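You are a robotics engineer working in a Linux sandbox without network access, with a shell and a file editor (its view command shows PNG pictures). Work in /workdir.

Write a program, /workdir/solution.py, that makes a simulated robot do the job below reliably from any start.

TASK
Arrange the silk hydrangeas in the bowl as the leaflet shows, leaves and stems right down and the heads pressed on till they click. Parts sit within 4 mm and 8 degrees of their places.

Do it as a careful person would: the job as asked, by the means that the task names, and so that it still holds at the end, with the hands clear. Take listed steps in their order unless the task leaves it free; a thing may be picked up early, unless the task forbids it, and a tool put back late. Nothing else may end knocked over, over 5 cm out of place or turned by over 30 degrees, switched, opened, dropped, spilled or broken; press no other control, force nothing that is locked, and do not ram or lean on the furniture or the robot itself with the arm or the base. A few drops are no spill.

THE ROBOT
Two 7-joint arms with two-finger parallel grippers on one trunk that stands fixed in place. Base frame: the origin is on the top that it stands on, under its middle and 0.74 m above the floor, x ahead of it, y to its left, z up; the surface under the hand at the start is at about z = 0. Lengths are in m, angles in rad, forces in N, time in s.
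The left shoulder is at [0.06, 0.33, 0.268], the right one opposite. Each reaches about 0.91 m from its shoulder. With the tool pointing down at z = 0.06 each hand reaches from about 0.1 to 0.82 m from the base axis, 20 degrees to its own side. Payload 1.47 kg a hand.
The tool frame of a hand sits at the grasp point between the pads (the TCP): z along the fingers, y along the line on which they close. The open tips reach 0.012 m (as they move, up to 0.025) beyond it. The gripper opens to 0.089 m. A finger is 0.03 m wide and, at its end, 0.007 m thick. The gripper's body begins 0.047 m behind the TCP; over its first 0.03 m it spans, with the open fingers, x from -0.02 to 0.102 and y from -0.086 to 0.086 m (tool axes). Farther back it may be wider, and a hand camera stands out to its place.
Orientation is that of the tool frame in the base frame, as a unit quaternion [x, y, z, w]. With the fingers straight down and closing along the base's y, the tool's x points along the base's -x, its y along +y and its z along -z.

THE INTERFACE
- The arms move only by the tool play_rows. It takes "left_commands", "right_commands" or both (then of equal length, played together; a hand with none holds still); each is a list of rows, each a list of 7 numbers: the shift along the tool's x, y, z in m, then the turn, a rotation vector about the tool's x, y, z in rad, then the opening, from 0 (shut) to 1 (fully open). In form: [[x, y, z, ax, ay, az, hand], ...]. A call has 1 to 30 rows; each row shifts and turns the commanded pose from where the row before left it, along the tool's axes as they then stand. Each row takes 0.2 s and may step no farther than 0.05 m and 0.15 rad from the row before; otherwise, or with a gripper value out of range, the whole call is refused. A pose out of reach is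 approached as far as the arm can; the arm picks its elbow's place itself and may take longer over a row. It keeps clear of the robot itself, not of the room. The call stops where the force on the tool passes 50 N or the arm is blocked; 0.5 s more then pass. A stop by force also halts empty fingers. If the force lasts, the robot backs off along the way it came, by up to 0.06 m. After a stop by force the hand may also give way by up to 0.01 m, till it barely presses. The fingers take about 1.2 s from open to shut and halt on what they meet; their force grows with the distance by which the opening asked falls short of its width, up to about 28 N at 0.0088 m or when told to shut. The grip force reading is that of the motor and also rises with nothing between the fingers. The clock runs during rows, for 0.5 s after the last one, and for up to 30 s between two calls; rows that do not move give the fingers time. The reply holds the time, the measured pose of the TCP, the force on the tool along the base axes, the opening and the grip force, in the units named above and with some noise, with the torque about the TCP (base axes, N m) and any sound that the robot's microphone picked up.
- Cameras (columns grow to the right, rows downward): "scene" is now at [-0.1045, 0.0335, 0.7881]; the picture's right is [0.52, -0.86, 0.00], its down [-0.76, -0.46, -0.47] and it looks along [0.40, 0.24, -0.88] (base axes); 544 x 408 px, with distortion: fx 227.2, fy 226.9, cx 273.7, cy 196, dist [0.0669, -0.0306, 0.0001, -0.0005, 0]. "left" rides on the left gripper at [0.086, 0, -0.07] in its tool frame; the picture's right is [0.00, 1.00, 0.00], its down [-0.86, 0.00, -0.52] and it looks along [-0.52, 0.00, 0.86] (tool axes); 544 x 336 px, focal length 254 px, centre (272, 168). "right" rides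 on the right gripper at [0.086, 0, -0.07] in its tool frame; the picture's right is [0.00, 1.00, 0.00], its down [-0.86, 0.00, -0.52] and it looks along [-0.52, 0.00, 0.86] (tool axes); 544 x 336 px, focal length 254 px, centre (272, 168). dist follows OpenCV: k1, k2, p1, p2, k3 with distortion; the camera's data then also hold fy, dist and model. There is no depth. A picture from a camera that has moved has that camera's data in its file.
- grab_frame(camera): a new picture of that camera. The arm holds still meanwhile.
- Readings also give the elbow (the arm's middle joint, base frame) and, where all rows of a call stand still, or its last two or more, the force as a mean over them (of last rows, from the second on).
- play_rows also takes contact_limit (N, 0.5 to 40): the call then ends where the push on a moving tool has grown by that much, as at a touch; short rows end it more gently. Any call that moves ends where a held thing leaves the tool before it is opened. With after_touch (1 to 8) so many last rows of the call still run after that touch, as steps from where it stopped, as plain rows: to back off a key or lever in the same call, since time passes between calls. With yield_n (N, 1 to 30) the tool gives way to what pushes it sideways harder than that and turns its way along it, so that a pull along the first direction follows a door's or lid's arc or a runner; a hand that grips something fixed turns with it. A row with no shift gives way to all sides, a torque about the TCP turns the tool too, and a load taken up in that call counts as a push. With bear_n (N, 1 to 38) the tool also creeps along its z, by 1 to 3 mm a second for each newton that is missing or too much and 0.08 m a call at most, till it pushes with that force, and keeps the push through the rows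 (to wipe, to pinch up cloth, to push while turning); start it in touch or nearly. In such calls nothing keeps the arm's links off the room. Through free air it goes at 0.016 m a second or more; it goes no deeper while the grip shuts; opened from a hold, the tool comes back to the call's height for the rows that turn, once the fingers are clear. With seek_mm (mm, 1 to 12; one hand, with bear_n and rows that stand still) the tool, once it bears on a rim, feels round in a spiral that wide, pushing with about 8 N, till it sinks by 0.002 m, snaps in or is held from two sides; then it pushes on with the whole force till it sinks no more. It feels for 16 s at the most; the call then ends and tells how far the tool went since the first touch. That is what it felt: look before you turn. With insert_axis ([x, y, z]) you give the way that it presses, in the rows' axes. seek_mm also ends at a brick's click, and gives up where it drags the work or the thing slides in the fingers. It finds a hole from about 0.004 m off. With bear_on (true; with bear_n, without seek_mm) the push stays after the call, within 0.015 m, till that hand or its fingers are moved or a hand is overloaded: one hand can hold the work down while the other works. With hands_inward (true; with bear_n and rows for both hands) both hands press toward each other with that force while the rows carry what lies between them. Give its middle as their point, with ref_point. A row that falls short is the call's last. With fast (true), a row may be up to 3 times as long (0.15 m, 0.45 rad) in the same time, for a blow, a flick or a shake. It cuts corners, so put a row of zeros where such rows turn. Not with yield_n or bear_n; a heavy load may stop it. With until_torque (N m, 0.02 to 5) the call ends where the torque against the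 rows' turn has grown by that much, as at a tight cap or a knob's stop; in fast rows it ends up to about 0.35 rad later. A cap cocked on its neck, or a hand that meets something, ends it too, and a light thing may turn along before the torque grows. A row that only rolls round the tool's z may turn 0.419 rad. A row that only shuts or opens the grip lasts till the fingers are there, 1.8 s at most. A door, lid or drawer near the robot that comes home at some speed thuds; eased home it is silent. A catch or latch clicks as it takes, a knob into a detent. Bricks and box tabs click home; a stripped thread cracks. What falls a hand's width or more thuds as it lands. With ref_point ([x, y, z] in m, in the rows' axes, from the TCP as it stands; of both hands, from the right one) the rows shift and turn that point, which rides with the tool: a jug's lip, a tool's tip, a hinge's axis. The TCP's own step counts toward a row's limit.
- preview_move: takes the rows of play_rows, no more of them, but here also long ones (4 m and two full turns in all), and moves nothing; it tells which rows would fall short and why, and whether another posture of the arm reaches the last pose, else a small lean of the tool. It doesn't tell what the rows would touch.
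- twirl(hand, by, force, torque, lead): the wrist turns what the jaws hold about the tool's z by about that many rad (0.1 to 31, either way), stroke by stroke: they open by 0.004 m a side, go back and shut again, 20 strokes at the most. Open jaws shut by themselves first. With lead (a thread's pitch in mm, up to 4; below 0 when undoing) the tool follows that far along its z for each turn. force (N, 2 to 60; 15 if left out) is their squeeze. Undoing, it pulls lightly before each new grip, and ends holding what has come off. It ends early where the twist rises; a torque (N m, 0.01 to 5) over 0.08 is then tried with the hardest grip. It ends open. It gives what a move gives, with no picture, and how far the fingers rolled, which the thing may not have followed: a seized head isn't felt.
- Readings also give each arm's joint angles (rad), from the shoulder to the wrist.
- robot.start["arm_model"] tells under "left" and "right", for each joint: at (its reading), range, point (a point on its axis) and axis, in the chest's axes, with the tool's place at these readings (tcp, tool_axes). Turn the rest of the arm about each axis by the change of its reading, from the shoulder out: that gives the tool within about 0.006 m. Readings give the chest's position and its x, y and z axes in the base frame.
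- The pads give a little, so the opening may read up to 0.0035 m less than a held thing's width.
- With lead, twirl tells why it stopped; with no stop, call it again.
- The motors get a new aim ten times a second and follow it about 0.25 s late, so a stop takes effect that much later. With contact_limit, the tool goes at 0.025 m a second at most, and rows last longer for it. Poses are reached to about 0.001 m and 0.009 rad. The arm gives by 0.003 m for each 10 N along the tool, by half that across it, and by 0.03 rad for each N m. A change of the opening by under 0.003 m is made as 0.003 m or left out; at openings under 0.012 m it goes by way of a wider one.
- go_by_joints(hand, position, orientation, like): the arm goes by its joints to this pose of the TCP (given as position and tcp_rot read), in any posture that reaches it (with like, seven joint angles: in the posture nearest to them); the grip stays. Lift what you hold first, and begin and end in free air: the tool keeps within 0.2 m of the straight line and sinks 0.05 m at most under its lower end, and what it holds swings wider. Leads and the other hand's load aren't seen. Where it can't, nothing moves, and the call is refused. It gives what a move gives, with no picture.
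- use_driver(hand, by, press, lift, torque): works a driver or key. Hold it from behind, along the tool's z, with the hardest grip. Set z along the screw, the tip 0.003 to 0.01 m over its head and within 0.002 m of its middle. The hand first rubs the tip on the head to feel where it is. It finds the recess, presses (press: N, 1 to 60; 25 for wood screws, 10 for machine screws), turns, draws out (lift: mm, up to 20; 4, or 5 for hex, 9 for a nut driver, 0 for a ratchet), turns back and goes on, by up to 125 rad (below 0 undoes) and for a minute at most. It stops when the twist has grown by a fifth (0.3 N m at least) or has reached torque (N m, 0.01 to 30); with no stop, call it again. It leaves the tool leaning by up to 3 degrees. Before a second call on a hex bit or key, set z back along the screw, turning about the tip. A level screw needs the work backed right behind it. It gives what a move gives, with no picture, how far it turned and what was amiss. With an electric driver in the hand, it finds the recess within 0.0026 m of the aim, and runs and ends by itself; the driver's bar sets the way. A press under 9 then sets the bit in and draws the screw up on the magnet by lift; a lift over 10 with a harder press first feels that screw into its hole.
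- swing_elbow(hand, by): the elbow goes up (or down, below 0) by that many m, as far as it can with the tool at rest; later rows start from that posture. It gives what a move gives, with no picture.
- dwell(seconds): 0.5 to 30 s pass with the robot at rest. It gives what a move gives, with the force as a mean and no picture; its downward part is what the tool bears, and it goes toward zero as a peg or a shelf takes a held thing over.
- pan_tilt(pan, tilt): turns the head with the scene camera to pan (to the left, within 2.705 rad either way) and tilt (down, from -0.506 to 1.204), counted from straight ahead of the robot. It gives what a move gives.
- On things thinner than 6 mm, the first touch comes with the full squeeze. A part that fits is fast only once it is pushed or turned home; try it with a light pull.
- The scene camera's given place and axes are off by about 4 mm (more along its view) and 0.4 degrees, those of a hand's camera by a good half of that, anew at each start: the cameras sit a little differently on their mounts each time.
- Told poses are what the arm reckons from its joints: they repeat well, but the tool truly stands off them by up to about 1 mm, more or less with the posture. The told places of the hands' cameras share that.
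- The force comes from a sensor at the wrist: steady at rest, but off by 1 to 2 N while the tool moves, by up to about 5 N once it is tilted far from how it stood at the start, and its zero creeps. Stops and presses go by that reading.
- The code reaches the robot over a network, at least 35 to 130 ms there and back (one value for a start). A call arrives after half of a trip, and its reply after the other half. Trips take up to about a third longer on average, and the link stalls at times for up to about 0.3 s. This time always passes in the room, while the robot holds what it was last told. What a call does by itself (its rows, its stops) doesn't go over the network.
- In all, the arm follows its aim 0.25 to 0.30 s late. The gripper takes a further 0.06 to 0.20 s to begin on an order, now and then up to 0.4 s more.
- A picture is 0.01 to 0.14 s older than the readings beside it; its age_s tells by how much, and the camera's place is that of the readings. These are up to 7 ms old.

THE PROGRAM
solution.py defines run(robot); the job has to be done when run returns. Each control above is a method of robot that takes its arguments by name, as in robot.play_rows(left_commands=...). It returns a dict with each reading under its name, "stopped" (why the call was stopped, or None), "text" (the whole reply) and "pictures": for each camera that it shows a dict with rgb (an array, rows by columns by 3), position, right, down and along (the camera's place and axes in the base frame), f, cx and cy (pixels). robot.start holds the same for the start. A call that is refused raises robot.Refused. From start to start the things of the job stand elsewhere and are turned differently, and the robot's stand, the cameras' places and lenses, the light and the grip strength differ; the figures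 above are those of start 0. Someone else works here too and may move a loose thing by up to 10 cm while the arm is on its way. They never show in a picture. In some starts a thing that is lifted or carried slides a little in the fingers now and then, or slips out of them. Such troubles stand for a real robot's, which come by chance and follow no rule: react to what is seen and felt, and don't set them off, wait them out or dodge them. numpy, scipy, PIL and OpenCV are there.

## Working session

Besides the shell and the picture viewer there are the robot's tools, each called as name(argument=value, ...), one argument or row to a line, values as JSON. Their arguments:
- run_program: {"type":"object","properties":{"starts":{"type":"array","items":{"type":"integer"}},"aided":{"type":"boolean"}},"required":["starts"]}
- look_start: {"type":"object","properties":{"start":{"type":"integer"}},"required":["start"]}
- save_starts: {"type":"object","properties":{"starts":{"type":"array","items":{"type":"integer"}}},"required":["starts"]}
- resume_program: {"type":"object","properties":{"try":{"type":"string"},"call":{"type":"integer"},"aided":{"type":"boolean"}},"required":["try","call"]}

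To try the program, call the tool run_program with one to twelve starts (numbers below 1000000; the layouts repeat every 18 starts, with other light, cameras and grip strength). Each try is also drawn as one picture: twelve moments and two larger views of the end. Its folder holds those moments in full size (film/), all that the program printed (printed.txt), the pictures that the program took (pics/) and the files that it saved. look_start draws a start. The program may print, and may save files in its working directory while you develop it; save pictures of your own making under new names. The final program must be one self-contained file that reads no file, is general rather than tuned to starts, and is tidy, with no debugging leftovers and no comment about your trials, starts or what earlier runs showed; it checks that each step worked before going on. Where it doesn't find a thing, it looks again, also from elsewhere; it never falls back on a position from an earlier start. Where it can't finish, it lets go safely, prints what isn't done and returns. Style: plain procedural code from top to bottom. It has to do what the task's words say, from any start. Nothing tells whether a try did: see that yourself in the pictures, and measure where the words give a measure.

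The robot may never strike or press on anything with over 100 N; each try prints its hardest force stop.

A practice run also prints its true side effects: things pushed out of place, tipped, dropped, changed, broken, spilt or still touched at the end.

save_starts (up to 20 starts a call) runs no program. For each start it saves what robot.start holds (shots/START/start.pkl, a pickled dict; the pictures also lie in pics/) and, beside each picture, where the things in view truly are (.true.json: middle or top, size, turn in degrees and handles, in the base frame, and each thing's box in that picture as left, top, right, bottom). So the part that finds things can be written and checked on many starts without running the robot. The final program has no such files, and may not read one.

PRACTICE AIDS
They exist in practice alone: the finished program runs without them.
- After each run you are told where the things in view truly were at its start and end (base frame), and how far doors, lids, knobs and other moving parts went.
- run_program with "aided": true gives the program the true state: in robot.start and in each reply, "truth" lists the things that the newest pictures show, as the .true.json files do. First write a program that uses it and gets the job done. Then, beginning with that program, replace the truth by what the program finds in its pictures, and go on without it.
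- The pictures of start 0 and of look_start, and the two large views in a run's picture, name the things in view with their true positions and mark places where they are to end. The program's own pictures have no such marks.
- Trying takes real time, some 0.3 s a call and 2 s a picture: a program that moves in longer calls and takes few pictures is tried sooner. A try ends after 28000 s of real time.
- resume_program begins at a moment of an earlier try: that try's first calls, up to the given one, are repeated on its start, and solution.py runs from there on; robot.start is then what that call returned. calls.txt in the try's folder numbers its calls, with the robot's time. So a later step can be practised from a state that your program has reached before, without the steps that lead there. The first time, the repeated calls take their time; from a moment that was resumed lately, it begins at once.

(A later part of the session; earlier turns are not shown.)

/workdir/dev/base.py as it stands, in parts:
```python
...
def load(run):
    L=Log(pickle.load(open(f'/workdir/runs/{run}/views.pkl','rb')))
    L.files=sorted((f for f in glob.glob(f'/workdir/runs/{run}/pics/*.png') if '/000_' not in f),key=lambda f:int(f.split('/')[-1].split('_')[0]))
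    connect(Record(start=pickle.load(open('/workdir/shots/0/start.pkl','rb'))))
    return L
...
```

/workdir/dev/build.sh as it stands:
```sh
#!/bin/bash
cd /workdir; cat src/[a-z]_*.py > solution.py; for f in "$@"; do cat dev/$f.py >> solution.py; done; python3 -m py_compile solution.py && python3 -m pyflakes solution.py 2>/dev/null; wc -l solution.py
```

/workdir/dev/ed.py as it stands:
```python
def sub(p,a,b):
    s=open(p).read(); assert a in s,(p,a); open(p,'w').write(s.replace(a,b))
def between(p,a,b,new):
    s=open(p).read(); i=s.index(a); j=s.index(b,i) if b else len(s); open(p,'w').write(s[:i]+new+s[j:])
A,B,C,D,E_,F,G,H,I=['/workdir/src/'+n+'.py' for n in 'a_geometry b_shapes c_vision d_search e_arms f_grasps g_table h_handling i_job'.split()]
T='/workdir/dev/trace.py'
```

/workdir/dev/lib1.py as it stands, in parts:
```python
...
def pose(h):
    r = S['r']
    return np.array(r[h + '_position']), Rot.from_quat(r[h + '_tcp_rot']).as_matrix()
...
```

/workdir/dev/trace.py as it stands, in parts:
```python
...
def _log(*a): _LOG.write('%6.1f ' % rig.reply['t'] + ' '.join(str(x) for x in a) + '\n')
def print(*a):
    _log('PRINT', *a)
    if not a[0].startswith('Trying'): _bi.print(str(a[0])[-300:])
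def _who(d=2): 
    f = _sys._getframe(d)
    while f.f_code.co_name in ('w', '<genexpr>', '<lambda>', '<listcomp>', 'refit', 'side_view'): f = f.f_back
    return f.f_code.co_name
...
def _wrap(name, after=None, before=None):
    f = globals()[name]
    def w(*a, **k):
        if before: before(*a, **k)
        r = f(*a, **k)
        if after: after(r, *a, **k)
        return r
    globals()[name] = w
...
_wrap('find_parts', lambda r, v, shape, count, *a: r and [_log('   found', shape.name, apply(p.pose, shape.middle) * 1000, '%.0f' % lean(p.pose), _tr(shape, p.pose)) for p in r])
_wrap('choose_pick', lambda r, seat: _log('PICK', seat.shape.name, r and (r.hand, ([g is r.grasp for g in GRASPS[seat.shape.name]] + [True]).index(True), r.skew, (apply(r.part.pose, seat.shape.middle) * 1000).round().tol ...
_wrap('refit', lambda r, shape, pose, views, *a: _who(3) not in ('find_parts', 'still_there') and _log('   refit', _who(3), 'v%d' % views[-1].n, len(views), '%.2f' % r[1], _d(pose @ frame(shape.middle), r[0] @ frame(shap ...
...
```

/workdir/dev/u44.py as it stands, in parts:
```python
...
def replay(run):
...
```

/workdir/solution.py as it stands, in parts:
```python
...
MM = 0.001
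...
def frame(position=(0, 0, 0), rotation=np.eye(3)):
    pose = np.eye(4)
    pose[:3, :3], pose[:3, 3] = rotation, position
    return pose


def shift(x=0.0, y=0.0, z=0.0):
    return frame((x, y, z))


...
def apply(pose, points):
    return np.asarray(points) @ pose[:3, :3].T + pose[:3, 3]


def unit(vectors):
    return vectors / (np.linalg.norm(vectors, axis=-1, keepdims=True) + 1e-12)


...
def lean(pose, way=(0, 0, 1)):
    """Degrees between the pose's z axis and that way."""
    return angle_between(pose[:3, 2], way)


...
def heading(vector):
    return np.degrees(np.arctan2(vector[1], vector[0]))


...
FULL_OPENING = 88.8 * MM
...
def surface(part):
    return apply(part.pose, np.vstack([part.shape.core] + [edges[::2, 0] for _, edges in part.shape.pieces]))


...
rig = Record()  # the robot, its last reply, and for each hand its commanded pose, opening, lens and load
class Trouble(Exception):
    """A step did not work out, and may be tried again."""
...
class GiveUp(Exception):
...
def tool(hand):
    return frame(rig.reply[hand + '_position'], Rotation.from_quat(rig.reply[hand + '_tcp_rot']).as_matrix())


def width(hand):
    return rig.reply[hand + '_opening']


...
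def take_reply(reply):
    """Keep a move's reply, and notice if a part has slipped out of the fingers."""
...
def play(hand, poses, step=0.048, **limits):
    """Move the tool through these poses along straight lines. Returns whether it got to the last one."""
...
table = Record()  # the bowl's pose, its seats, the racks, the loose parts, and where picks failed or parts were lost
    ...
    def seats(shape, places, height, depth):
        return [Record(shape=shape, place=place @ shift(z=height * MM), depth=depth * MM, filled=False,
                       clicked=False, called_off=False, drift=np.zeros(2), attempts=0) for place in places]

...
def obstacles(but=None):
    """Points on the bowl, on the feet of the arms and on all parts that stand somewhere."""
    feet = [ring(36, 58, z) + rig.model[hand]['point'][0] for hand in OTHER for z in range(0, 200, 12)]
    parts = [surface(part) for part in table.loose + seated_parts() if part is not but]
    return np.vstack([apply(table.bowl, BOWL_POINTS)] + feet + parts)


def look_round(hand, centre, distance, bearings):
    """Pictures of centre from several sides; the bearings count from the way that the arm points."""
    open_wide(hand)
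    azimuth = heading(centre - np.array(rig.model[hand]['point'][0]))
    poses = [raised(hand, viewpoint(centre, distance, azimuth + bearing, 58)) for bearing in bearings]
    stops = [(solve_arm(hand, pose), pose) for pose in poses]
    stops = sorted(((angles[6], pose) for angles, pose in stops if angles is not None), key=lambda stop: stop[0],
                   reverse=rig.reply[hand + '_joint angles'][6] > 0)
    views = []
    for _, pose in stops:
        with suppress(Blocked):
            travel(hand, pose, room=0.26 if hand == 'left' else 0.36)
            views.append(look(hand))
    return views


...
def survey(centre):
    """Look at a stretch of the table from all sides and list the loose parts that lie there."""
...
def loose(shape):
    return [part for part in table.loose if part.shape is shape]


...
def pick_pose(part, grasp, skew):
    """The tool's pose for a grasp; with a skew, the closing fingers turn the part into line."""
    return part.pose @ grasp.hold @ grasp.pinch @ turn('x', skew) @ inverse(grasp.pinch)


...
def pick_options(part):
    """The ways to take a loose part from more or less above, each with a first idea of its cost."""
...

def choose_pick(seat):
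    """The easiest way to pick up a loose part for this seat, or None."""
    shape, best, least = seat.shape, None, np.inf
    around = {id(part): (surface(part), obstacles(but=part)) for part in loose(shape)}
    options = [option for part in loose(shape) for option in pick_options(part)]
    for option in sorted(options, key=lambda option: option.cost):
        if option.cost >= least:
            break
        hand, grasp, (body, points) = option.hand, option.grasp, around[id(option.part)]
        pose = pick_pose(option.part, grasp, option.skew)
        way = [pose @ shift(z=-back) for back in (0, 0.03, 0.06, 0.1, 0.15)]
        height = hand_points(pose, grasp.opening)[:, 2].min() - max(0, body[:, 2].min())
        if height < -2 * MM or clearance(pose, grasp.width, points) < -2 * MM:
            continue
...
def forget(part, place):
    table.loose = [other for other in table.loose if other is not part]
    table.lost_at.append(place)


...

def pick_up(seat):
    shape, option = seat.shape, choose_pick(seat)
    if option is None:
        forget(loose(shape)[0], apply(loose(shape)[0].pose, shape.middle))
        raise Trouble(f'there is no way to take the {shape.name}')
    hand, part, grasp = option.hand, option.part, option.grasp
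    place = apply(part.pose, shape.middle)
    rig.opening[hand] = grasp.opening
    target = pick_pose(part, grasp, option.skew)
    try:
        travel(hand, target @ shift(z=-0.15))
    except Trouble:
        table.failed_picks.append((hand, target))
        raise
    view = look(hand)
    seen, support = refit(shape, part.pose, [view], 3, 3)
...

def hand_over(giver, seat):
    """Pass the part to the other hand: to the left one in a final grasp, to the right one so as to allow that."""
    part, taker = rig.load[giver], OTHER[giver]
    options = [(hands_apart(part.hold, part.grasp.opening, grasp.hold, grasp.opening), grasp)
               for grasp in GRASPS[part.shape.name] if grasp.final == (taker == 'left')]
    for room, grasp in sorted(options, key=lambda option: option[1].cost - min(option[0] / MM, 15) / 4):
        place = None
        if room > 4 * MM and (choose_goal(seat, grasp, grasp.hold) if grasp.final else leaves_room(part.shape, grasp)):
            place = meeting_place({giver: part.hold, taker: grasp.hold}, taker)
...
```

```bash
cd /workdir; python3 - <<'E'
exec(open('/workdir/dev/ed.py').read())
sub(H, '''def choose_pick(seat):
    """The easiest way to pick up a loose part for this seat, or None."""
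    shape, best, least = seat.shape, None, np.inf
    around = {id(part): (surface(part), obstacles(but=part)) for part in loose(shape)}
    options = [option for part in loose(shape) for option in pick_options(part)]
''', '''def choose_pick(seat, parts):
    """The easiest way to pick up one of these loose parts for this seat, or None."""
    shape, best, least = seat.shape, None, np.inf
    around = {id(part): (surface(part), obstacles(but=part)) for part in parts}
    options = [option for part in parts for option in pick_options(part)]
''')
sub(H, '''def pick_up(seat):
    shape, option = seat.shape, choose_pick(seat)
    if option is None:
        forget(loose(shape)[0], apply(loose(shape)[0].pose, shape.middle))
        raise Trouble(f'there is no way to take the {shape.name}')
    hand, part, grasp = option.hand, option.part, option.grasp
    place = apply(part.pose, shape.middle)
''', '''def pick_up(option):
    hand, part, grasp, shape = option.hand, option.part, option.grasp, option.part.shape
    place = apply(part.pose, shape.middle)
''')
sub(H, '''def hand_over(giver, seat):''', '''def make_room(part):
    """Carry the nearest loose neighbour of a part that is hemmed in to a free spot on the far side of the board."""
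    body = cKDTree(surface(part))
    gaps = [(body.query(surface(other))[0].min(), other) for other in table.loose if other is not part]
    for distance, other in sorted(gaps, key=lambda each: each[0]):
        seat = next(seat for seat in table.seats if seat.shape is other.shape)
        option = distance < 15 * MM and choose_pick(seat, [other])
        if option:
            pick_up(option)
            things, points = cKDTree(np.vstack([obstacles(), table.racks])), surface(other)
            foot = np.r_[points[:, :2].mean(0), points[:, 2].min()]
            spots = apply(table.bowl, [(0.16, side * y, -0.06) for side in (1, -1) for y in (0.14, 0.2, 0.26, 0.32)])
            spot = max(spots, key=lambda spot: min(things.query(spot)[0], 0.07) - np.linalg.norm(spot - foot) / 20)
            other.pose = frame(spot - foot) @ other.pose
            set_down(option.hand)
            return


def fetch(seat):
    """Pick up a loose part for this seat. If none can be taken, have another look, and later make room as well."""
    parts = loose(seat.shape)
    option = choose_pick(seat, parts)
    if option is None:
        if seat.attempts > 2:
            make_room(parts[0])
        forget(parts[0], apply(parts[0].pose, seat.shape.middle))
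        raise Trouble(f'there is no way to take the {seat.shape.name}')
    pick_up(option)


def hand_over(giver, seat):''')
sub(I, "        pick_up(seat)\n", "        fetch(seat)\n")
sub(T, "_wrap('choose_pick', lambda r, seat: _log(", "_wrap('make_room', before=lambda p: _log('MAKE_ROOM', p.shape.name, apply(p.pose, p.shape.middle) * 1000))\n_wrap('choose_pick', lambda r, seat, parts: _log(")
E
cat > dev/x_head.py <<'E'

_TMAX = 1700
_draw_back = draw_back
_D = Record(rng=None, seen={})
def draw_back(hand, steps):
    part = rig.load[hand]
    if _D.rng is None: _D.rng = np.random.default_rng(int(rig.robot.start['pictures']['left']['rgb'].sum()))
    index = sum(s.filled for s in table.seats if s.shape.kind == 'head')
    if not (part and part.shape.kind == 'head' and _who(2) == 'pick_up' and _who(3) != 'make_room' and index < 5 and _D.seen.get(index, 0) < (2 if index < 3 else 1)
            and (index not in _D.seen or part.pose[2, 3] > 0.02 and lean(part.pose) < 10)):
        return _draw_back(hand, steps)
    _D.seen[index] = _D.seen.get(index, 0) + 1
    rise = _D.rng.uniform(0.02, 0.2)
    play(hand, [shift(z=rise) @ rig.aim[hand]])
    way = unit((table.bowl - tool(hand))[:3, 3] * (1, 1, 0)) * 0.015 * (rise > 0.15) + (0, 0, 0.02 * (rise <= 0.15)) + np.r_[_D.rng.normal(0, 0.002, 2), 0]
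    _log('DROP', part.shape.name, index, '%.2f' % rise, tool(hand)[:3, 3] * 1000)
    rig.reply = rig.robot.play_rows(**{hand + '_commands': [(rig.aim[hand][:3, :3].T @ way).tolist() + [0, 0, 0, (width(hand) + 12 * MM) / FULL_OPENING]] * 3})
    rig.aim[hand] = tool(hand)
    table.dropped = True
    take_reply(rig.robot.play_rows(**{hand + '_commands': [[0] * 7]}))
    _draw_back(hand, steps)
E
cat > dev/u45.py <<'E'
exec(open('/workdir/dev/u44.py').read())
files, view = replay('026_start339')
for s in table.seats: s.filled = s.shape.kind != 'head'
table.seats[13].filled = table.seats[14].filled = True
table.racks = np.zeros((0,3)); table.loose = []; table.lost_at = []; table.failed_picks = []
views = [view(f) for f in files[-4:]]
globals()['look_round'] = lambda *a: views
survey(np.array([0.273, 0.542, 0.04]))
for p in table.loose: print(p.shape.name, apply(p.pose, p.shape.middle) * 1000, lean(p.pose))
seat = table.seats[15]
def show(o): return o and (o.hand, o.grasp.final, lean(pick_pose(o.part, o.grasp, 0), (0,0,-1)), heading(pick_pose(o.part, o.grasp, 0)[:3,1]), o.tight)
def pick_up(o): print('pick', o.part.shape.name, apply(o.part.pose, o.part.shape.middle)*1000, show(o)); table.loose = [p for p in table.loose if p is not o.part]; rig.load[o.hand] = o.part
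def set_down(h): p = rig.load[h]; print('down', p.pose[:3,3]*1000); table.loose.append(p); rig.load[h] = None
for _ in range(3):
    t = time.time(); o = choose_pick(seat, loose(seat.shape)); print(show(o), time.time() - t)
    if o: break
    make_room(loose(seat.shape)[0])
E
python3 dev/u45.py; dev/build.sh; awk 'length>120' solution.py
```

```text
pink head [321.9 583.9  47.9] 0.0005922648153007722
blue head [242.  583.8  47.5] 0.0003146187743505395
blue head [401.8 582.9  48. ] 0.00037308540715388477
blue head [241.6 503.2  48.7] 0.00041482681734815945
white head [272.5 542.1  37.3] 0.00034635861669486787
None 1.446596622467041
pick blue head [241.6 503.2  48.7] ('left', True, np.float64(0.00041482681734815945), np.float64(-59.99999999936255), np.False_)
down [456.8 488.4  13.4]
('left', True, np.float64(0.00034635861669486787), np.float64(179.99999999977373), np.True_) 0.20822405815124512
1584 solution.py
```

```bash
cd /workdir; dev/build.sh trace x_head
```

```text
1695 solution.py
```

run_program(
  starts=[1,2,3,14,16,19,20,21,32,34,37,38],
  aided=true,
)

```text
start 1: the program ran to its end; ended at 1059 s after 723 calls; force stops 0; side effects: hy head1 on the floor; picture: runs/027_start1/film.png
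truly, at the start (base frame, m): hydrangea leaf middle [0.373, 0.032, 0.038], turned 180.0 degrees; hydrangea leaf middle [0.373, -0.032, 0.038], turned 180.0 degrees; hydrangea leaf middle [0.373, -0.096, 0.038], turned 180.0 degrees; hydrangea leaf middle [0.261, 0.032, 0.038], turned 180.0 degrees; hydrangea leaf middle [0.261, -0.032, 0.038], turned 180.0 degrees; hydrangea leaf middle [0.261, -0.096, 0.038], turned 180.0 degrees; long stem middle [0.402, 0.098, 0.07], turned -90.0 degrees; short stem middle [0.222, 0.098, 0.052], turned -90.0 degrees; short stem middle [0.252, 0.098, 0.052], turned -90.0 degrees; short stem middle [0.282, 0.098, 0.052], turned -90.0 degrees; short stem middle [0.312, 0.098, 0.052], turned -90.0 degrees; short stem middle [0.342, 0.098, 0.052], turned -90.0 degrees; short stem middle [0.372, 0.098, 0.052], turned -90.0 degrees; pink hydrangea head middle [0.322, 0.583, 0.049], turned -90.0 degrees; blue hydrangea head middle [0.402, 0.583, 0.049], turned -90.0 degrees; white hydrangea head middle [0.322, 0.663, 0.049], turned -90.0 degrees
truly, at the end (base frame, m): hydrangea leaf middle [0.399, 0.229, 0.074], turned -30.0 degrees; hydrangea leaf middle [0.297, 0.405, 0.074], turned 90.0 degrees; hydrangea leaf middle [0.297, 0.17, 0.074], turned -90.0 degrees; hydrangea leaf middle [0.195, 0.229, 0.074], turned -150.0 degrees; hydrangea leaf middle [0.399, 0.346, 0.074], turned 30.0 degrees; long stem middle [0.297, 0.288, 0.099], turned -90.0 degrees; short stem middle [0.357, 0.288, 0.081], turned -150.0 degrees; short stem middle [0.327, 0.236, 0.081], turned -58.0 degrees; short stem middle [0.267, 0.236, 0.081], turned -61.0 degrees; short stem middle [0.267, 0.34, 0.081], turned -89.0 degrees; pink hydrangea head middle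 [0.322, 0.583, 0.049], turned -90.0 degrees; white hydrangea head middle [0.264, 0.854, -0.715], turned -127.0 degrees; blue hydrangea head middle [0.402, 0.583, 0.049], turned -90.0 degrees; white hydrangea head middle [0.327, 0.339, 0.129], turned -62.0 degrees; white hydrangea head middle [0.237, 0.288, 0.129], turned -120.0 degrees; blue sleep shorts middle [0.307, -0.344, 0.032], its own corners (two of the hem, then the upper outer ends) [[0.355, -0.384, 0.001], [0.335, -0.274, 0.001], [0.358, -0.257, 0.026], [0.398, -0.387, 0.005]], the middle of its top edge [0.315, -0.259, 0.045], 19% lying open
Giving up: no loose white head was found.
Not in place: white head, blue head, blue head, blue head, pink head.

start 2: the program ran to its end; ended at 1126 s after 729 calls; force stops 0; side effects: none; picture: runs/027_start2/film.png
truly, at the start (base frame, m): hydrangea leaf middle [0.373, 0.032, 0.038], turned 180.0 degrees; hydrangea leaf middle [0.373, -0.032, 0.038], turned 180.0 degrees; hydrangea leaf middle [0.373, -0.096, 0.038], turned 180.0 degrees; hydrangea leaf middle [0.261, 0.032, 0.038], turned 180.0 degrees; hydrangea leaf middle [0.261, -0.032, 0.038], turned 180.0 degrees; hydrangea leaf middle [0.261, -0.096, 0.038], turned 180.0 degrees; long stem middle [0.402, 0.098, 0.07], turned -90.0 degrees; short stem middle [0.222, 0.098, 0.052], turned -90.0 degrees; short stem middle [0.252, 0.098, 0.052], turned -90.0 degrees; short stem middle [0.282, 0.098, 0.052], turned -90.0 degrees; short stem middle [0.312, 0.098, 0.052], turned -90.0 degrees; short stem middle [0.342, 0.098, 0.052], turned -90.0 degrees; short stem middle [0.372, 0.098, 0.052], turned -90.0 degrees; pink hydrangea head middle [0.322, 0.583, 0.049], turned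 -90.0 degrees; white hydrangea head middle [0.242, 0.663, 0.049], turned -90.0 degrees; blue hydrangea head middle [0.402, 0.583, 0.049], turned -90.0 degrees
truly, at the end (base frame, m): hydrangea leaf middle [0.399, 0.23, 0.074], turned -30.0 degrees; hydrangea leaf middle [0.297, 0.406, 0.074], turned 90.0 degrees; hydrangea leaf middle [0.399, 0.347, 0.074], turned 30.0 degrees; hydrangea leaf middle [0.195, 0.347, 0.074], turned 150.0 degrees; hydrangea leaf middle [0.195, 0.229, 0.074], turned -150.0 degrees; hydrangea leaf middle [0.298, 0.17, 0.074], turned -90.0 degrees; long stem middle [0.297, 0.288, 0.099], turned -90.0 degrees; short stem middle [0.237, 0.288, 0.081], turned -150.0 degrees; short stem middle [0.267, 0.34, 0.081], turned -105.0 degrees; short stem middle [0.327, 0.236, 0.081], turned -119.0 degrees; short stem middle [0.267, 0.236, 0.081], turned -61.0 degrees; short stem middle [0.357, 0.288, 0.081], turned -149.0 degrees; short stem middle [0.327, 0.34, 0.081], turned -75.0 degrees; pink hydrangea head middle [0.322, 0.583, 0.049], turned -89.0 degrees; white hydrangea head middle [0.257, 0.632, 0.04], turned 127.0 degrees; blue hydrangea head middle [0.402, 0.583, 0.049], turned -90.0 degrees
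Giving up: there were too many failed attempts.
Not in place: white head, white head, blue head, blue head, blue head, pink head.

start 3: the program ran to its end; ended at 831 s after 560 calls; force stops 0; side effects: hy head3 on the floor; picture: runs/027_start3/film.png
truly, at the start (base frame, m): hydrangea leaf middle [0.373, 0.032, 0.038], turned 180.0 degrees; hydrangea leaf middle [0.373, -0.032, 0.038], turned 180.0 degrees; hydrangea leaf middle [0.373, -0.096, 0.038], turned 180.0 degrees; hydrangea leaf middle [0.261, 0.032, 0.038], turned 180.0 degrees; hydrangea leaf middle [0.261, -0.032, 0.038], turned 180.0 degrees; hydrangea leaf middle [0.261, -0.096, 0.038], turned 180.0 degrees; long stem middle [0.402, 0.098, 0.07], turned -90.0 degrees; short stem middle [0.222, 0.098, 0.052], turned -90.0 degrees; short stem middle [0.252, 0.098, 0.052], turned -90.0 degrees; short stem middle [0.282, 0.098, 0.052], turned -90.0 degrees; short stem middle [0.312, 0.098, 0.052], turned -90.0 degrees; short stem middle [0.342, 0.098, 0.052], turned -90.0 degrees; short stem middle [0.372, 0.098, 0.052], turned -90.0 degrees; pink hydrangea head middle [0.322, 0.583, 0.049], turned -90.0 degrees; white hydrangea head middle [0.242, 0.663, 0.049], turned -90.0 degrees; blue hydrangea head middle [0.402, 0.583, 0.049], turned -90.0 degrees
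truly, at the end (base frame, m): hydrangea leaf middle [0.399, 0.229, 0.074], turned -30.0 degrees; hydrangea leaf middle [0.297, 0.405, 0.074], turned 90.0 degrees; hydrangea leaf middle [0.399, 0.346, 0.074], turned 30.0 degrees; hydrangea leaf middle [0.195, 0.229, 0.074], turned -150.0 degrees; hydrangea leaf middle [0.297, 0.17, 0.074], turned -90.0 degrees; long stem middle [0.297, 0.288, 0.099], turned -90.0 degrees; short stem middle [0.357, 0.288, 0.081], turned -30.0 degrees; short stem middle [0.327, 0.236, 0.081], turned -119.0 degrees; short stem middle [0.267, 0.236, 0.081], turned -61.0 degrees; pink hydrangea head middle [0.322, 0.583, 0.049], turned -90.0 degrees; white hydrangea head middle [0.327, 0.34, 0.129], turned 131.0 degrees; blue hydrangea head middle [0.402, 0.583, 0.049], turned -90.0 degrees; white hydrangea head middle [0.374, 0.939, -0.716], turned -66.0 degrees; white hydrangea head middle [0.237, 0.288, 0.129], turned -120.0 degrees; blue sleep shorts middle [0.307, -0.344, 0.032], its own corners (two of the hem, then the upper outer ends) [[0.355, -0.384, 0.001], [0.335, -0.274, 0.001], [0.358, -0.257, 0.026], [0.398, -0.387, 0.005]], the middle of its top edge [0.315, -0.259, 0.045], 19% lying open; label feeder middle [0.266, -0.585, 0.038], turned -90.0 degrees
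Giving up: no loose white head was found.
Not in place: white head, blue head, blue head, blue head, pink head.

start 14: the program ran to its end; ended at 798 s after 561 calls; force stops 0; side effects: hy head1 on the floor; picture: runs/027_start14/film.png
truly, at the start (base frame, m): hydrangea leaf middle [0.373, 0.032, 0.038], turned 180.0 degrees; hydrangea leaf middle [0.373, -0.032, 0.038], turned 180.0 degrees; hydrangea leaf middle [0.373, -0.096, 0.038], turned 180.0 degrees; hydrangea leaf middle [0.261, 0.032, 0.038], turned 180.0 degrees; hydrangea leaf middle [0.261, -0.032, 0.038], turned 180.0 degrees; hydrangea leaf middle [0.261, -0.096, 0.038], turned 180.0 degrees; long stem middle [0.402, 0.098, 0.07], turned -90.0 degrees; short stem middle [0.312, 0.098, 0.052], turned -90.0 degrees; short stem middle [0.372, 0.098, 0.052], turned -90.0 degrees; pink hydrangea head middle [0.322, 0.583, 0.049], turned -90.0 degrees; blue hydrangea head middle [0.402, 0.583, 0.049], turned -90.0 degrees; white hydrangea head middle [0.322, 0.663, 0.049], turned -90.0 degrees; white hydrangea head middle [0.322, 0.503, 0.049], turned -90.0 degrees; leaflet middle [0.632, 0.371, 0.133], turned -90.0 degrees; purple face cloth middle [0.606, -0.021, 0.027], its own corners [[0.63, 0.092, 0.003], [0.665, -0.027, 0.005], [0.569, -0.134, 0.003], [0.666, 0.001, 0.039]], 22% lying open; flower bowl middle [0.297, 0.288, 0.046], turned -90.0 degrees
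truly, at the end (base frame, m): hydrangea leaf middle [0.196, 0.229, 0.074], turned -150.0 degrees; hydrangea leaf middle [0.296, 0.406, 0.074], turned 91.0 degrees; hydrangea leaf middle [0.399, 0.231, 0.074], turned -29.0 degrees; hydrangea leaf middle [0.298, 0.171, 0.074], turned -89.0 degrees; hydrangea leaf middle [0.398, 0.348, 0.074], turned 30.0 degrees; long stem middle [0.297, 0.289, 0.099], turned -90.0 degrees; pink hydrangea head middle [0.322, 0.583, 0.049], turned -90.0 degrees; white hydrangea head middle [0.253, 1.26, -0.715], turned 109.0 degrees; blue hydrangea head middle [0.402, 0.583, 0.049], turned -90.0 degrees; white hydrangea head middle [0.326, 0.34, 0.129], turned -55.0 degrees; white hydrangea head middle [0.237, 0.288, 0.129], turned -120.0 degrees; blue sleep shorts middle [0.307, -0.344, 0.032], its own corners (two of the hem, then the upper outer ends) [[0.355, -0.384, 0.001], [0.335, -0.274, 0.001], [0.358, -0.257, 0.026], [0.398, -0.387, 0.005]], the middle of its top edge [0.315, -0.259, 0.045], 19% lying open; shipping label middle [0.24, -0.585, 0.075], turned -90.0 degrees; label feeder middle [0.266, -0.585, 0.038], turned -90.0 degrees; folded cream shorts middle [0.576, -0.34, 0.024], turned -89.0 degrees; folded pink shorts middle [0.568, -0.343, 0.008], turned -91.0 degrees
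Giving up: no loose white head was found.
Not in place: white head, blue head, blue head, blue head, pink head.

start 16: the program ran to its end; ended at 740 s after 498 calls; force stops 0; side effects: hy head1 on the floor; hy head3 on the floor; picture: runs/027_start16/film.png
truly, at the start (base frame, m): hydrangea leaf middle [0.373, 0.032, 0.038], turned -180.0 degrees; hydrangea leaf middle [0.373, -0.032, 0.038], turned -180.0 degrees; hydrangea leaf middle [0.373, -0.096, 0.038], turned -180.0 degrees; hydrangea leaf middle [0.261, 0.032, 0.038], turned -180.0 degrees; hydrangea leaf middle [0.261, -0.032, 0.038], turned -180.0 degrees; hydrangea leaf middle [0.261, -0.096, 0.038], turned -180.0 degrees; long stem middle [0.402, 0.098, 0.07], turned -90.0 degrees; short stem middle [0.312, 0.098, 0.052], turned -90.0 degrees; short stem middle [0.342, 0.098, 0.052], turned -90.0 degrees; short stem middle [0.372, 0.098, 0.052], turned -90.0 degrees; pink hydrangea head middle [0.322, 0.583, 0.049], turned -90.0 degrees; white hydrangea head middle [0.242, 0.663, 0.049], turned -90.0 degrees; blue hydrangea head middle [0.402, 0.583, 0.049], turned -90.0 degrees; white hydrangea head middle [0.322, 0.663, 0.049], turned -90.0 degrees; blue hydrangea head middle [0.242, 0.503, 0.049], turned -90.0 degrees; white hydrangea head middle [0.322, 0.503, 0.049], turned -90.0 degrees
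truly, at the end (base frame, m): hydrangea leaf middle [0.195, 0.23, 0.074], turned -150.0 degrees; hydrangea leaf middle [0.297, 0.17, 0.074], turned -90.0 degrees; hydrangea leaf middle [0.399, 0.23, 0.074], turned -30.0 degrees; hydrangea leaf middle [0.297, 0.406, 0.074], turned 90.0 degrees; hydrangea leaf middle [0.399, 0.347, 0.074], turned 30.0 degrees; long stem middle [0.297, 0.288, 0.099], turned -90.0 degrees; pink hydrangea head middle [0.322, 0.583, 0.049], turned -90.0 degrees; blue hydrangea head middle [0.402, 0.583, 0.049], turned -90.0 degrees; white hydrangea head middle [0.236, 0.288, 0.129], turned -120.0 degrees; blue sleep shorts middle [0.307, -0.344, 0.032], its own corners (two of the hem, then the upper outer ends) [[0.355, -0.384, 0.001], [0.336, -0.274, 0.001], [0.358, -0.257, 0.026], [0.399, -0.387, 0.005]], the middle of its top edge [0.315, -0.259, 0.045], 19% lying open; folded cream shorts middle [0.576, -0.34, 0.024], turned -89.0 degrees; shipping label middle [0.24, -0.585, 0.075], turned -90.0 degrees; folded pink shorts middle [0.568, -0.343, 0.008], turned -91.0 degrees; label feeder middle [0.266, -0.585, 0.038], turned -90.0 degrees; hair oil box middle [0.115, -0.555, 0.017], turned -94.0 degrees; purple face cloth middle [0.606, -0.021, 0.027], its own corners [[0.63, 0.092, 0.003], [0.665, -0.027, 0.005], [0.569, -0.134, 0.003], [0.666, 0.002, 0.039]], 22% lying open
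Giving up: no loose white head was found.
Not in place: white head, white head, blue head, blue head, blue head, pink head.

start 19: the program ran to its end; ended at 838 s after 567 calls; force stops 0; side effects: hy head1 on the floor; picture: runs/027_start19/film.png
truly, at the start (base frame, m): hydrangea leaf middle [0.373, 0.032, 0.038], turned 180.0 degrees; hydrangea leaf middle [0.373, -0.032, 0.038], turned 180.0 degrees; hydrangea leaf middle [0.373, -0.096, 0.038], turned 180.0 degrees; hydrangea leaf middle [0.261, 0.032, 0.038], turned 180.0 degrees; hydrangea leaf middle [0.261, -0.032, 0.038], turned 180.0 degrees; hydrangea leaf middle [0.261, -0.096, 0.038], turned 180.0 degrees; long stem middle [0.402, 0.098, 0.07], turned -90.0 degrees; short stem middle [0.222, 0.098, 0.052], turned -90.0 degrees; short stem middle [0.252, 0.098, 0.052], turned -90.0 degrees; short stem middle [0.282, 0.098, 0.052], turned -90.0 degrees; short stem middle [0.312, 0.098, 0.052], turned -90.0 degrees; short stem middle [0.342, 0.098, 0.052], turned -90.0 degrees; short stem middle [0.372, 0.098, 0.052], turned -90.0 degrees; pink hydrangea head middle [0.322, 0.583, 0.049], turned -90.0 degrees; white hydrangea head middle [0.242, 0.663, 0.049], turned -90.0 degrees; blue hydrangea head middle [0.402, 0.583, 0.049], turned -90.0 degrees
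truly, at the end (base frame, m): hydrangea leaf middle [0.297, 0.17, 0.074], turned -90.0 degrees; hydrangea leaf middle [0.399, 0.229, 0.074], turned -30.0 degrees; hydrangea leaf middle [0.297, 0.406, 0.074], turned 90.0 degrees; hydrangea leaf middle [0.195, 0.229, 0.074], turned -150.0 degrees; hydrangea leaf middle [0.399, 0.347, 0.074], turned 30.0 degrees; long stem middle [0.297, 0.288, 0.099], turned -90.0 degrees; short stem middle [0.327, 0.236, 0.081], turned -58.0 degrees; short stem middle [0.267, 0.236, 0.081], turned -61.0 degrees; pink hydrangea head middle [0.322, 0.583, 0.049], turned -89.0 degrees; white hydrangea head middle [0.257, 0.752, -0.715], turned 128.0 degrees; blue hydrangea head middle [0.402, 0.583, 0.049], turned -90.0 degrees; white hydrangea head middle [0.327, 0.34, 0.129], turned -138.0 degrees; white hydrangea head middle [0.237, 0.288, 0.129], turned -120.0 degrees; blue sleep shorts middle [0.307, -0.344, 0.032], its own corners (two of the hem, then the upper outer ends) [[0.355, -0.384, 0.001], [0.335, -0.274, 0.001], [0.358, -0.257, 0.026], [0.398, -0.387, 0.005]], the middle of its top edge [0.315, -0.259, 0.045], 19% lying open; label feeder middle [0.266, -0.585, 0.038], turned -90.0 degrees; folded cream shorts middle [0.576, -0.34, 0.024], turned -89.0 degrees
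Giving up: no loose white head was found.
Not in place: white head, blue head, blue head, blue head, pink head.

start 20: the program ran to its end; ended at 706 s after 483 calls; force stops 0; side effects: hy head1 on the floor; hy head3 on the floor; picture: runs/027_start20/film.png
truly, at the start (base frame, m): hydrangea leaf middle [0.373, 0.032, 0.038], turned 180.0 degrees; hydrangea leaf middle [0.373, -0.032, 0.038], turned 180.0 degrees; hydrangea leaf middle [0.373, -0.096, 0.038], turned 180.0 degrees; hydrangea leaf middle [0.261, 0.032, 0.038], turned 180.0 degrees; hydrangea leaf middle [0.261, -0.032, 0.038], turned 180.0 degrees; hydrangea leaf middle [0.261, -0.096, 0.038], turned 180.0 degrees; long stem middle [0.402, 0.098, 0.07], turned -90.0 degrees; short stem middle [0.312, 0.098, 0.052], turned -90.0 degrees; short stem middle [0.342, 0.098, 0.052], turned -90.0 degrees; short stem middle [0.372, 0.098, 0.052], turned -90.0 degrees; pink hydrangea head middle [0.322, 0.583, 0.049], turned -90.0 degrees; blue hydrangea head middle [0.402, 0.583, 0.049], turned -90.0 degrees; white hydrangea head middle [0.322, 0.663, 0.049], turned -90.0 degrees; white hydrangea head middle [0.322, 0.503, 0.049], turned -90.0 degrees; purple face cloth middle [0.606, -0.021, 0.027], its own corners [[0.63, 0.092, 0.003], [0.665, -0.027, 0.005], [0.569, -0.134, 0.003], [0.666, 0.001, 0.039]], 22% lying open; flower bowl middle [0.297, 0.288, 0.046], turned -90.0 degrees
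truly, at the end (base frame, m): hydrangea leaf middle [0.399, 0.229, 0.074], turned -30.0 degrees; hydrangea leaf middle [0.298, 0.406, 0.074], turned 90.0 degrees; hydrangea leaf middle [0.399, 0.346, 0.074], turned 30.0 degrees; hydrangea leaf middle [0.195, 0.229, 0.074], turned -150.0 degrees; hydrangea leaf middle [0.297, 0.17, 0.074], turned -90.0 degrees; long stem middle [0.297, 0.288, 0.099], turned -90.0 degrees; pink hydrangea head middle [0.322, 0.583, 0.049], turned -90.0 degrees; white hydrangea head middle [0.28, 0.917, -0.716], turned -72.0 degrees; blue hydrangea head middle [0.402, 0.583, 0.049], turned -90.0 degrees; white hydrangea head middle [0.34, 0.989, -0.715], turned 135.0 degrees; white hydrangea head middle [0.237, 0.288, 0.129], turned -120.0 degrees; blue sleep shorts middle [0.307, -0.344, 0.032], its own corners (two of the hem, then the upper outer ends) [[0.355, -0.384, 0.001], [0.335, -0.274, 0.001], [0.358, -0.257, 0.026], [0.398, -0.387, 0.005]], the middle of its top edge [0.315, -0.259, 0.045], 19% lying open; shipping label middle [0.24, -0.585, 0.075], turned -90.0 degrees; label feeder middle [0.266, -0.585, 0.038], turned -90.0 degrees; folded cream shorts middle [0.576, -0.34, 0.024], turned -89.0 degrees; folded pink shorts middle [0.568, -0.343, 0.008], turned -91.0 degrees
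Giving up: no loose white head was found.
Not in place: white head, white head, blue head, blue head, blue head, pink head.

start 21: the program ran to its end; ended at 796 s after 536 calls; force stops 0; side effects: hy head1 on the floor; hy head3 on the floor; picture: runs/027_start21/film.png
truly, at the start (base frame, m): hydrangea leaf middle [0.373, 0.032, 0.038], turned -180.0 degrees; hydrangea leaf middle [0.373, -0.032, 0.038], turned -180.0 degrees; hydrangea leaf middle [0.373, -0.096, 0.038], turned -180.0 degrees; hydrangea leaf middle [0.261, 0.032, 0.038], turned -180.0 degrees; hydrangea leaf middle [0.261, -0.032, 0.038], turned -180.0 degrees; hydrangea leaf middle [0.261, -0.096, 0.038], turned -180.0 degrees; long stem middle [0.402, 0.098, 0.07], turned -90.0 degrees; short stem middle [0.252, 0.098, 0.052], turned -90.0 degrees; short stem middle [0.282, 0.098, 0.052], turned -90.0 degrees; short stem middle [0.312, 0.098, 0.052], turned -90.0 degrees; short stem middle [0.342, 0.098, 0.052], turned -90.0 degrees; short stem middle [0.372, 0.098, 0.052], turned -90.0 degrees; pink hydrangea head middle [0.322, 0.583, 0.049], turned -90.0 degrees; white hydrangea head middle [0.242, 0.663, 0.049], turned -90.0 degrees; blue hydrangea head middle [0.402, 0.583, 0.049], turned -90.0 degrees; white hydrangea head middle [0.322, 0.663, 0.049], turned -90.0 degrees
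truly, at the end (base frame, m): hydrangea leaf middle [0.297, 0.406, 0.074], turned 90.0 degrees; hydrangea leaf middle [0.399, 0.23, 0.074], turned -30.0 degrees; hydrangea leaf middle [0.195, 0.229, 0.074], turned -150.0 degrees; hydrangea leaf middle [0.297, 0.17, 0.074], turned -90.0 degrees; hydrangea leaf middle [0.399, 0.347, 0.074], turned 30.0 degrees; long stem middle [0.297, 0.288, 0.099], turned -90.0 degrees; pink hydrangea head middle [0.322, 0.583, 0.049], turned -90.0 degrees; white hydrangea head middle [0.274, 0.843, -0.715], turned 142.0 degrees; blue hydrangea head middle [0.402, 0.583, 0.049], turned -90.0 degrees; white hydrangea head middle [0.333, 0.777, -0.715], turned 127.0 degrees; white hydrangea head middle [0.237, 0.288, 0.129], turned -120.0 degrees; blue sleep shorts middle [0.307, -0.344, 0.032], its own corners (two of the hem, then the upper outer ends) [[0.355, -0.384, 0.001], [0.336, -0.274, 0.001], [0.358, -0.257, 0.026], [0.399, -0.387, 0.005]], the middle of its top edge [0.315, -0.259, 0.045], 19% lying open; shipping label middle [0.24, -0.585, 0.075], turned -90.0 degrees; label feeder middle [0.266, -0.585, 0.038], turned -90.0 degrees; hair oil box middle [0.115, -0.555, 0.017], turned -94.0 degrees; folded cream shorts middle [0.576, -0.34, 0.024], turned -89.0 degrees
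Giving up: no loose white head was found.
Not in place: white head, white head, blue head, blue head, blue head, pink head.

start 32: the program ran to its end; ended at 727 s after 486 calls; force stops 0; side effects: hy head1 on the floor; hy head3 on the floor; picture: runs/027_start32/film.png
truly, at the start (base frame, m): hydrangea leaf middle [0.373, 0.032, 0.038], turned -180.0 degrees; hydrangea leaf middle [0.373, -0.032, 0.038], turned -180.0 degrees; hydrangea leaf middle [0.373, -0.096, 0.038], turned -180.0 degrees; hydrangea leaf middle [0.261, 0.032, 0.038], turned -180.0 degrees; hydrangea leaf middle [0.261, -0.032, 0.038], turned -180.0 degrees; hydrangea leaf middle [0.261, -0.096, 0.038], turned -180.0 degrees; long stem middle [0.402, 0.098, 0.07], turned -90.0 degrees; short stem middle [0.222, 0.098, 0.052], turned -90.0 degrees; short stem middle [0.252, 0.098, 0.052], turned -90.0 degrees; short stem middle [0.282, 0.098, 0.052], turned -90.0 degrees; short stem middle [0.312, 0.098, 0.052], turned -90.0 degrees; short stem middle [0.342, 0.098, 0.052], turned -90.0 degrees; short stem middle [0.372, 0.098, 0.052], turned -90.0 degrees; pink hydrangea head middle [0.322, 0.583, 0.049], turned -90.0 degrees; white hydrangea head middle [0.242, 0.663, 0.049], turned -90.0 degrees; blue hydrangea head middle [0.402, 0.583, 0.049], turned -90.0 degrees
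truly, at the end (base frame, m): hydrangea leaf middle [0.399, 0.229, 0.074], turned -30.0 degrees; hydrangea leaf middle [0.297, 0.406, 0.074], turned 90.0 degrees; hydrangea leaf middle [0.399, 0.347, 0.074], turned 30.0 degrees; hydrangea leaf middle [0.195, 0.229, 0.074], turned -150.0 degrees; hydrangea leaf middle [0.297, 0.17, 0.074], turned -90.0 degrees; long stem middle [0.297, 0.288, 0.099], turned -90.0 degrees; short stem middle [0.327, 0.34, 0.081], turned -90.0 degrees; short stem middle [0.327, 0.236, 0.081], turned -44.0 degrees; short stem middle [0.267, 0.236, 0.081], turned -62.0 degrees; short stem middle [0.357, 0.288, 0.081], turned -150.0 degrees; pink hydrangea head middle [0.322, 0.583, 0.049], turned -90.0 degrees; white hydrangea head middle [0.252, 0.863, -0.715], turned 55.0 degrees; blue hydrangea head middle [0.402, 0.583, 0.049], turned -90.0 degrees; white hydrangea head middle [0.342, 1.006, -0.715], turned 61.0 degrees; white hydrangea head middle [0.236, 0.289, 0.129], turned -120.0 degrees; blue sleep shorts middle [0.307, -0.344, 0.032], its own corners (two of the hem, then the upper outer ends) [[0.355, -0.384, 0.001], [0.336, -0.274, 0.001], [0.358, -0.257, 0.026], [0.399, -0.387, 0.005]], the middle of its top edge [0.315, -0.259, 0.045], 19% lying open
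Giving up: no loose white head was found.
Not in place: white head, white head, blue head, blue head, blue head, pink head.

start 34: the program ran to its end; ended at 1071 s after 783 calls; force stops 0; side effects: none; picture: runs/027_start34/film.png
truly, at the start (base frame, m): hydrangea leaf middle [0.373, 0.032, 0.038], turned 180.0 degrees; hydrangea leaf middle [0.373, -0.032, 0.038], turned 180.0 degrees; hydrangea leaf middle [0.373, -0.096, 0.038], turned 180.0 degrees; hydrangea leaf middle [0.261, 0.032, 0.038], turned 180.0 degrees; hydrangea leaf middle [0.261, -0.032, 0.038], turned 180.0 degrees; hydrangea leaf middle [0.261, -0.096, 0.038], turned 180.0 degrees; long stem middle [0.402, 0.098, 0.07], turned -90.0 degrees; short stem middle [0.222, 0.098, 0.052], turned -90.0 degrees; short stem middle [0.252, 0.098, 0.052], turned -90.0 degrees; short stem middle [0.282, 0.098, 0.052], turned -90.0 degrees; short stem middle [0.312, 0.098, 0.052], turned -90.0 degrees; short stem middle [0.342, 0.098, 0.052], turned -90.0 degrees; short stem middle [0.372, 0.098, 0.052], turned -90.0 degrees; pink hydrangea head middle [0.322, 0.583, 0.049], turned -90.0 degrees; white hydrangea head middle [0.242, 0.663, 0.049], turned -90.0 degrees; blue hydrangea head middle [0.402, 0.583, 0.049], turned -90.0 degrees
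truly, at the end (base frame, m): hydrangea leaf middle [0.195, 0.229, 0.074], turned -149.0 degrees; hydrangea leaf middle [0.298, 0.171, 0.074], turned -89.0 degrees; hydrangea leaf middle [0.399, 0.231, 0.074], turned -29.0 degrees; hydrangea leaf middle [0.296, 0.406, 0.074], turned 91.0 degrees; hydrangea leaf middle [0.194, 0.346, 0.074], turned 151.0 degrees; hydrangea leaf middle [0.398, 0.348, 0.074], turned 31.0 degrees; long stem middle [0.296, 0.288, 0.099], turned -89.0 degrees; short stem middle [0.266, 0.34, 0.081], turned -89.0 degrees; short stem middle [0.356, 0.289, 0.081], turned -30.0 degrees; short stem middle [0.327, 0.236, 0.081], turned -134.0 degrees; short stem middle [0.267, 0.236, 0.081], turned -60.0 degrees; short stem middle [0.236, 0.288, 0.081], turned -44.0 degrees; pink hydrangea head middle [0.296, 0.288, 0.165], turned -90.0 degrees; white hydrangea head middle [0.327, 0.234, 0.129], turned 33.0 degrees; blue hydrangea head middle [0.356, 0.289, 0.129], turned -180.0 degrees; white hydrangea head middle [0.326, 0.341, 0.129], turned 123.0 degrees
The arrangement is complete.

start 37: the program ran to its end; ended at 835 s after 580 calls; force stops 0; side effects: hy head1 on the floor; picture: runs/027_start37/film.png
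truly, at the start (base frame, m): hydrangea leaf middle [0.373, 0.032, 0.038], turned -180.0 degrees; hydrangea leaf middle [0.373, -0.032, 0.038], turned -180.0 degrees; hydrangea leaf middle [0.373, -0.096, 0.038], turned -180.0 degrees; hydrangea leaf middle [0.261, 0.032, 0.038], turned -180.0 degrees; hydrangea leaf middle [0.261, -0.032, 0.038], turned -180.0 degrees; hydrangea leaf middle [0.261, -0.096, 0.038], turned -180.0 degrees; long stem middle [0.402, 0.098, 0.07], turned -90.0 degrees; short stem middle [0.222, 0.098, 0.052], turned -90.0 degrees; short stem middle [0.252, 0.098, 0.052], turned -90.0 degrees; short stem middle [0.282, 0.098, 0.052], turned -90.0 degrees; short stem middle [0.312, 0.098, 0.052], turned -90.0 degrees; short stem middle [0.342, 0.098, 0.052], turned -90.0 degrees; short stem middle [0.372, 0.098, 0.052], turned -90.0 degrees; pink hydrangea head middle [0.322, 0.583, 0.049], turned -90.0 degrees; white hydrangea head middle [0.242, 0.663, 0.049], turned -90.0 degrees; blue hydrangea head middle [0.402, 0.583, 0.049], turned -90.0 degrees
truly, at the end (base frame, m): hydrangea leaf middle [0.195, 0.229, 0.074], turned -150.0 degrees; hydrangea leaf middle [0.297, 0.406, 0.074], turned 90.0 degrees; hydrangea leaf middle [0.399, 0.23, 0.074], turned -30.0 degrees; hydrangea leaf middle [0.297, 0.17, 0.074], turned -90.0 degrees; hydrangea leaf middle [0.399, 0.347, 0.074], turned 30.0 degrees; long stem middle [0.297, 0.288, 0.099], turned -90.0 degrees; short stem middle [0.327, 0.236, 0.081], turned -120.0 degrees; short stem middle [0.267, 0.236, 0.081], turned -61.0 degrees; pink hydrangea head middle [0.322, 0.583, 0.049], turned -90.0 degrees; blue hydrangea head middle [0.402, 0.583, 0.049], turned -90.0 degrees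; white hydrangea head middle [0.327, 0.341, 0.129], turned 176.0 degrees; white hydrangea head middle [0.237, 0.288, 0.129], turned -120.0 degrees; blue sleep shorts middle [0.307, -0.344, 0.032], its own corners (two of the hem, then the upper outer ends) [[0.355, -0.384, 0.001], [0.336, -0.274, 0.001], [0.358, -0.257, 0.026], [0.399, -0.387, 0.005]], the middle of its top edge [0.315, -0.259, 0.045], 19% lying open; label feeder middle [0.266, -0.585, 0.038], turned -90.0 degrees; folded cream shorts middle [0.576, -0.34, 0.024], turned -89.0 degrees; folded pink shorts middle [0.568, -0.343, 0.008], turned -91.0 degrees
Giving up: no loose white head was found.
Not in place: white head, blue head, blue head, blue head, pink head.

start 38: the program ran to its end; ended at 1091 s after 751 calls; force stops 0; side effects: none; picture: runs/027_start38/film.png
truly, at the start (base frame, m): hydrangea leaf middle [0.373, 0.032, 0.038], turned -180.0 degrees; hydrangea leaf middle [0.373, -0.032, 0.038], turned -180.0 degrees; hydrangea leaf middle [0.373, -0.096, 0.038], turned -180.0 degrees; hydrangea leaf middle [0.261, 0.032, 0.038], turned -180.0 degrees; hydrangea leaf middle [0.261, -0.032, 0.038], turned -180.0 degrees; hydrangea leaf middle [0.261, -0.096, 0.038], turned -180.0 degrees; long stem middle [0.402, 0.098, 0.07], turned -90.0 degrees; short stem middle [0.252, 0.098, 0.052], turned -90.0 degrees; short stem middle [0.282, 0.098, 0.052], turned -90.0 degrees; short stem middle [0.312, 0.098, 0.052], turned -90.0 degrees; short stem middle [0.342, 0.098, 0.052], turned -90.0 degrees; short stem middle [0.372, 0.098, 0.052], turned -90.0 degrees; pink hydrangea head middle [0.322, 0.583, 0.049], turned -90.0 degrees; white hydrangea head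 middle [0.242, 0.663, 0.049], turned -90.0 degrees; blue hydrangea head middle [0.402, 0.583, 0.049], turned -90.0 degrees; white hydrangea head middle [0.322, 0.663, 0.049], turned -90.0 degrees
truly, at the end (base frame, m): hydrangea leaf middle [0.195, 0.229, 0.074], turned -150.0 degrees; hydrangea leaf middle [0.297, 0.171, 0.074], turned -90.0 degrees; hydrangea leaf middle [0.399, 0.23, 0.074], turned -30.0 degrees; hydrangea leaf middle [0.195, 0.346, 0.074], turned 150.0 degrees; hydrangea leaf middle [0.297, 0.406, 0.074], turned 90.0 degrees; hydrangea leaf middle [0.399, 0.347, 0.074], turned 30.0 degrees; long stem middle [0.297, 0.288, 0.099], turned -90.0 degrees; short stem middle [0.357, 0.288, 0.081], turned -151.0 degrees; short stem middle [0.266, 0.34, 0.081], turned -105.0 degrees; short stem middle [0.327, 0.236, 0.081], turned -118.0 degrees; short stem middle [0.267, 0.236, 0.081], turned -61.0 degrees; short stem middle [0.237, 0.288, 0.081], turned -134.0 degrees; pink hydrangea head middle [0.297, 0.288, 0.165], turned -91.0 degrees; white hydrangea head middle [0.326, 0.34, 0.129], turned -166.0 degrees; blue hydrangea head middle [0.357, 0.288, 0.129], turned 179.0 degrees; white hydrangea head middle [0.326, 0.234, 0.129], turned -35.0 degrees
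The arrangement is complete.
```

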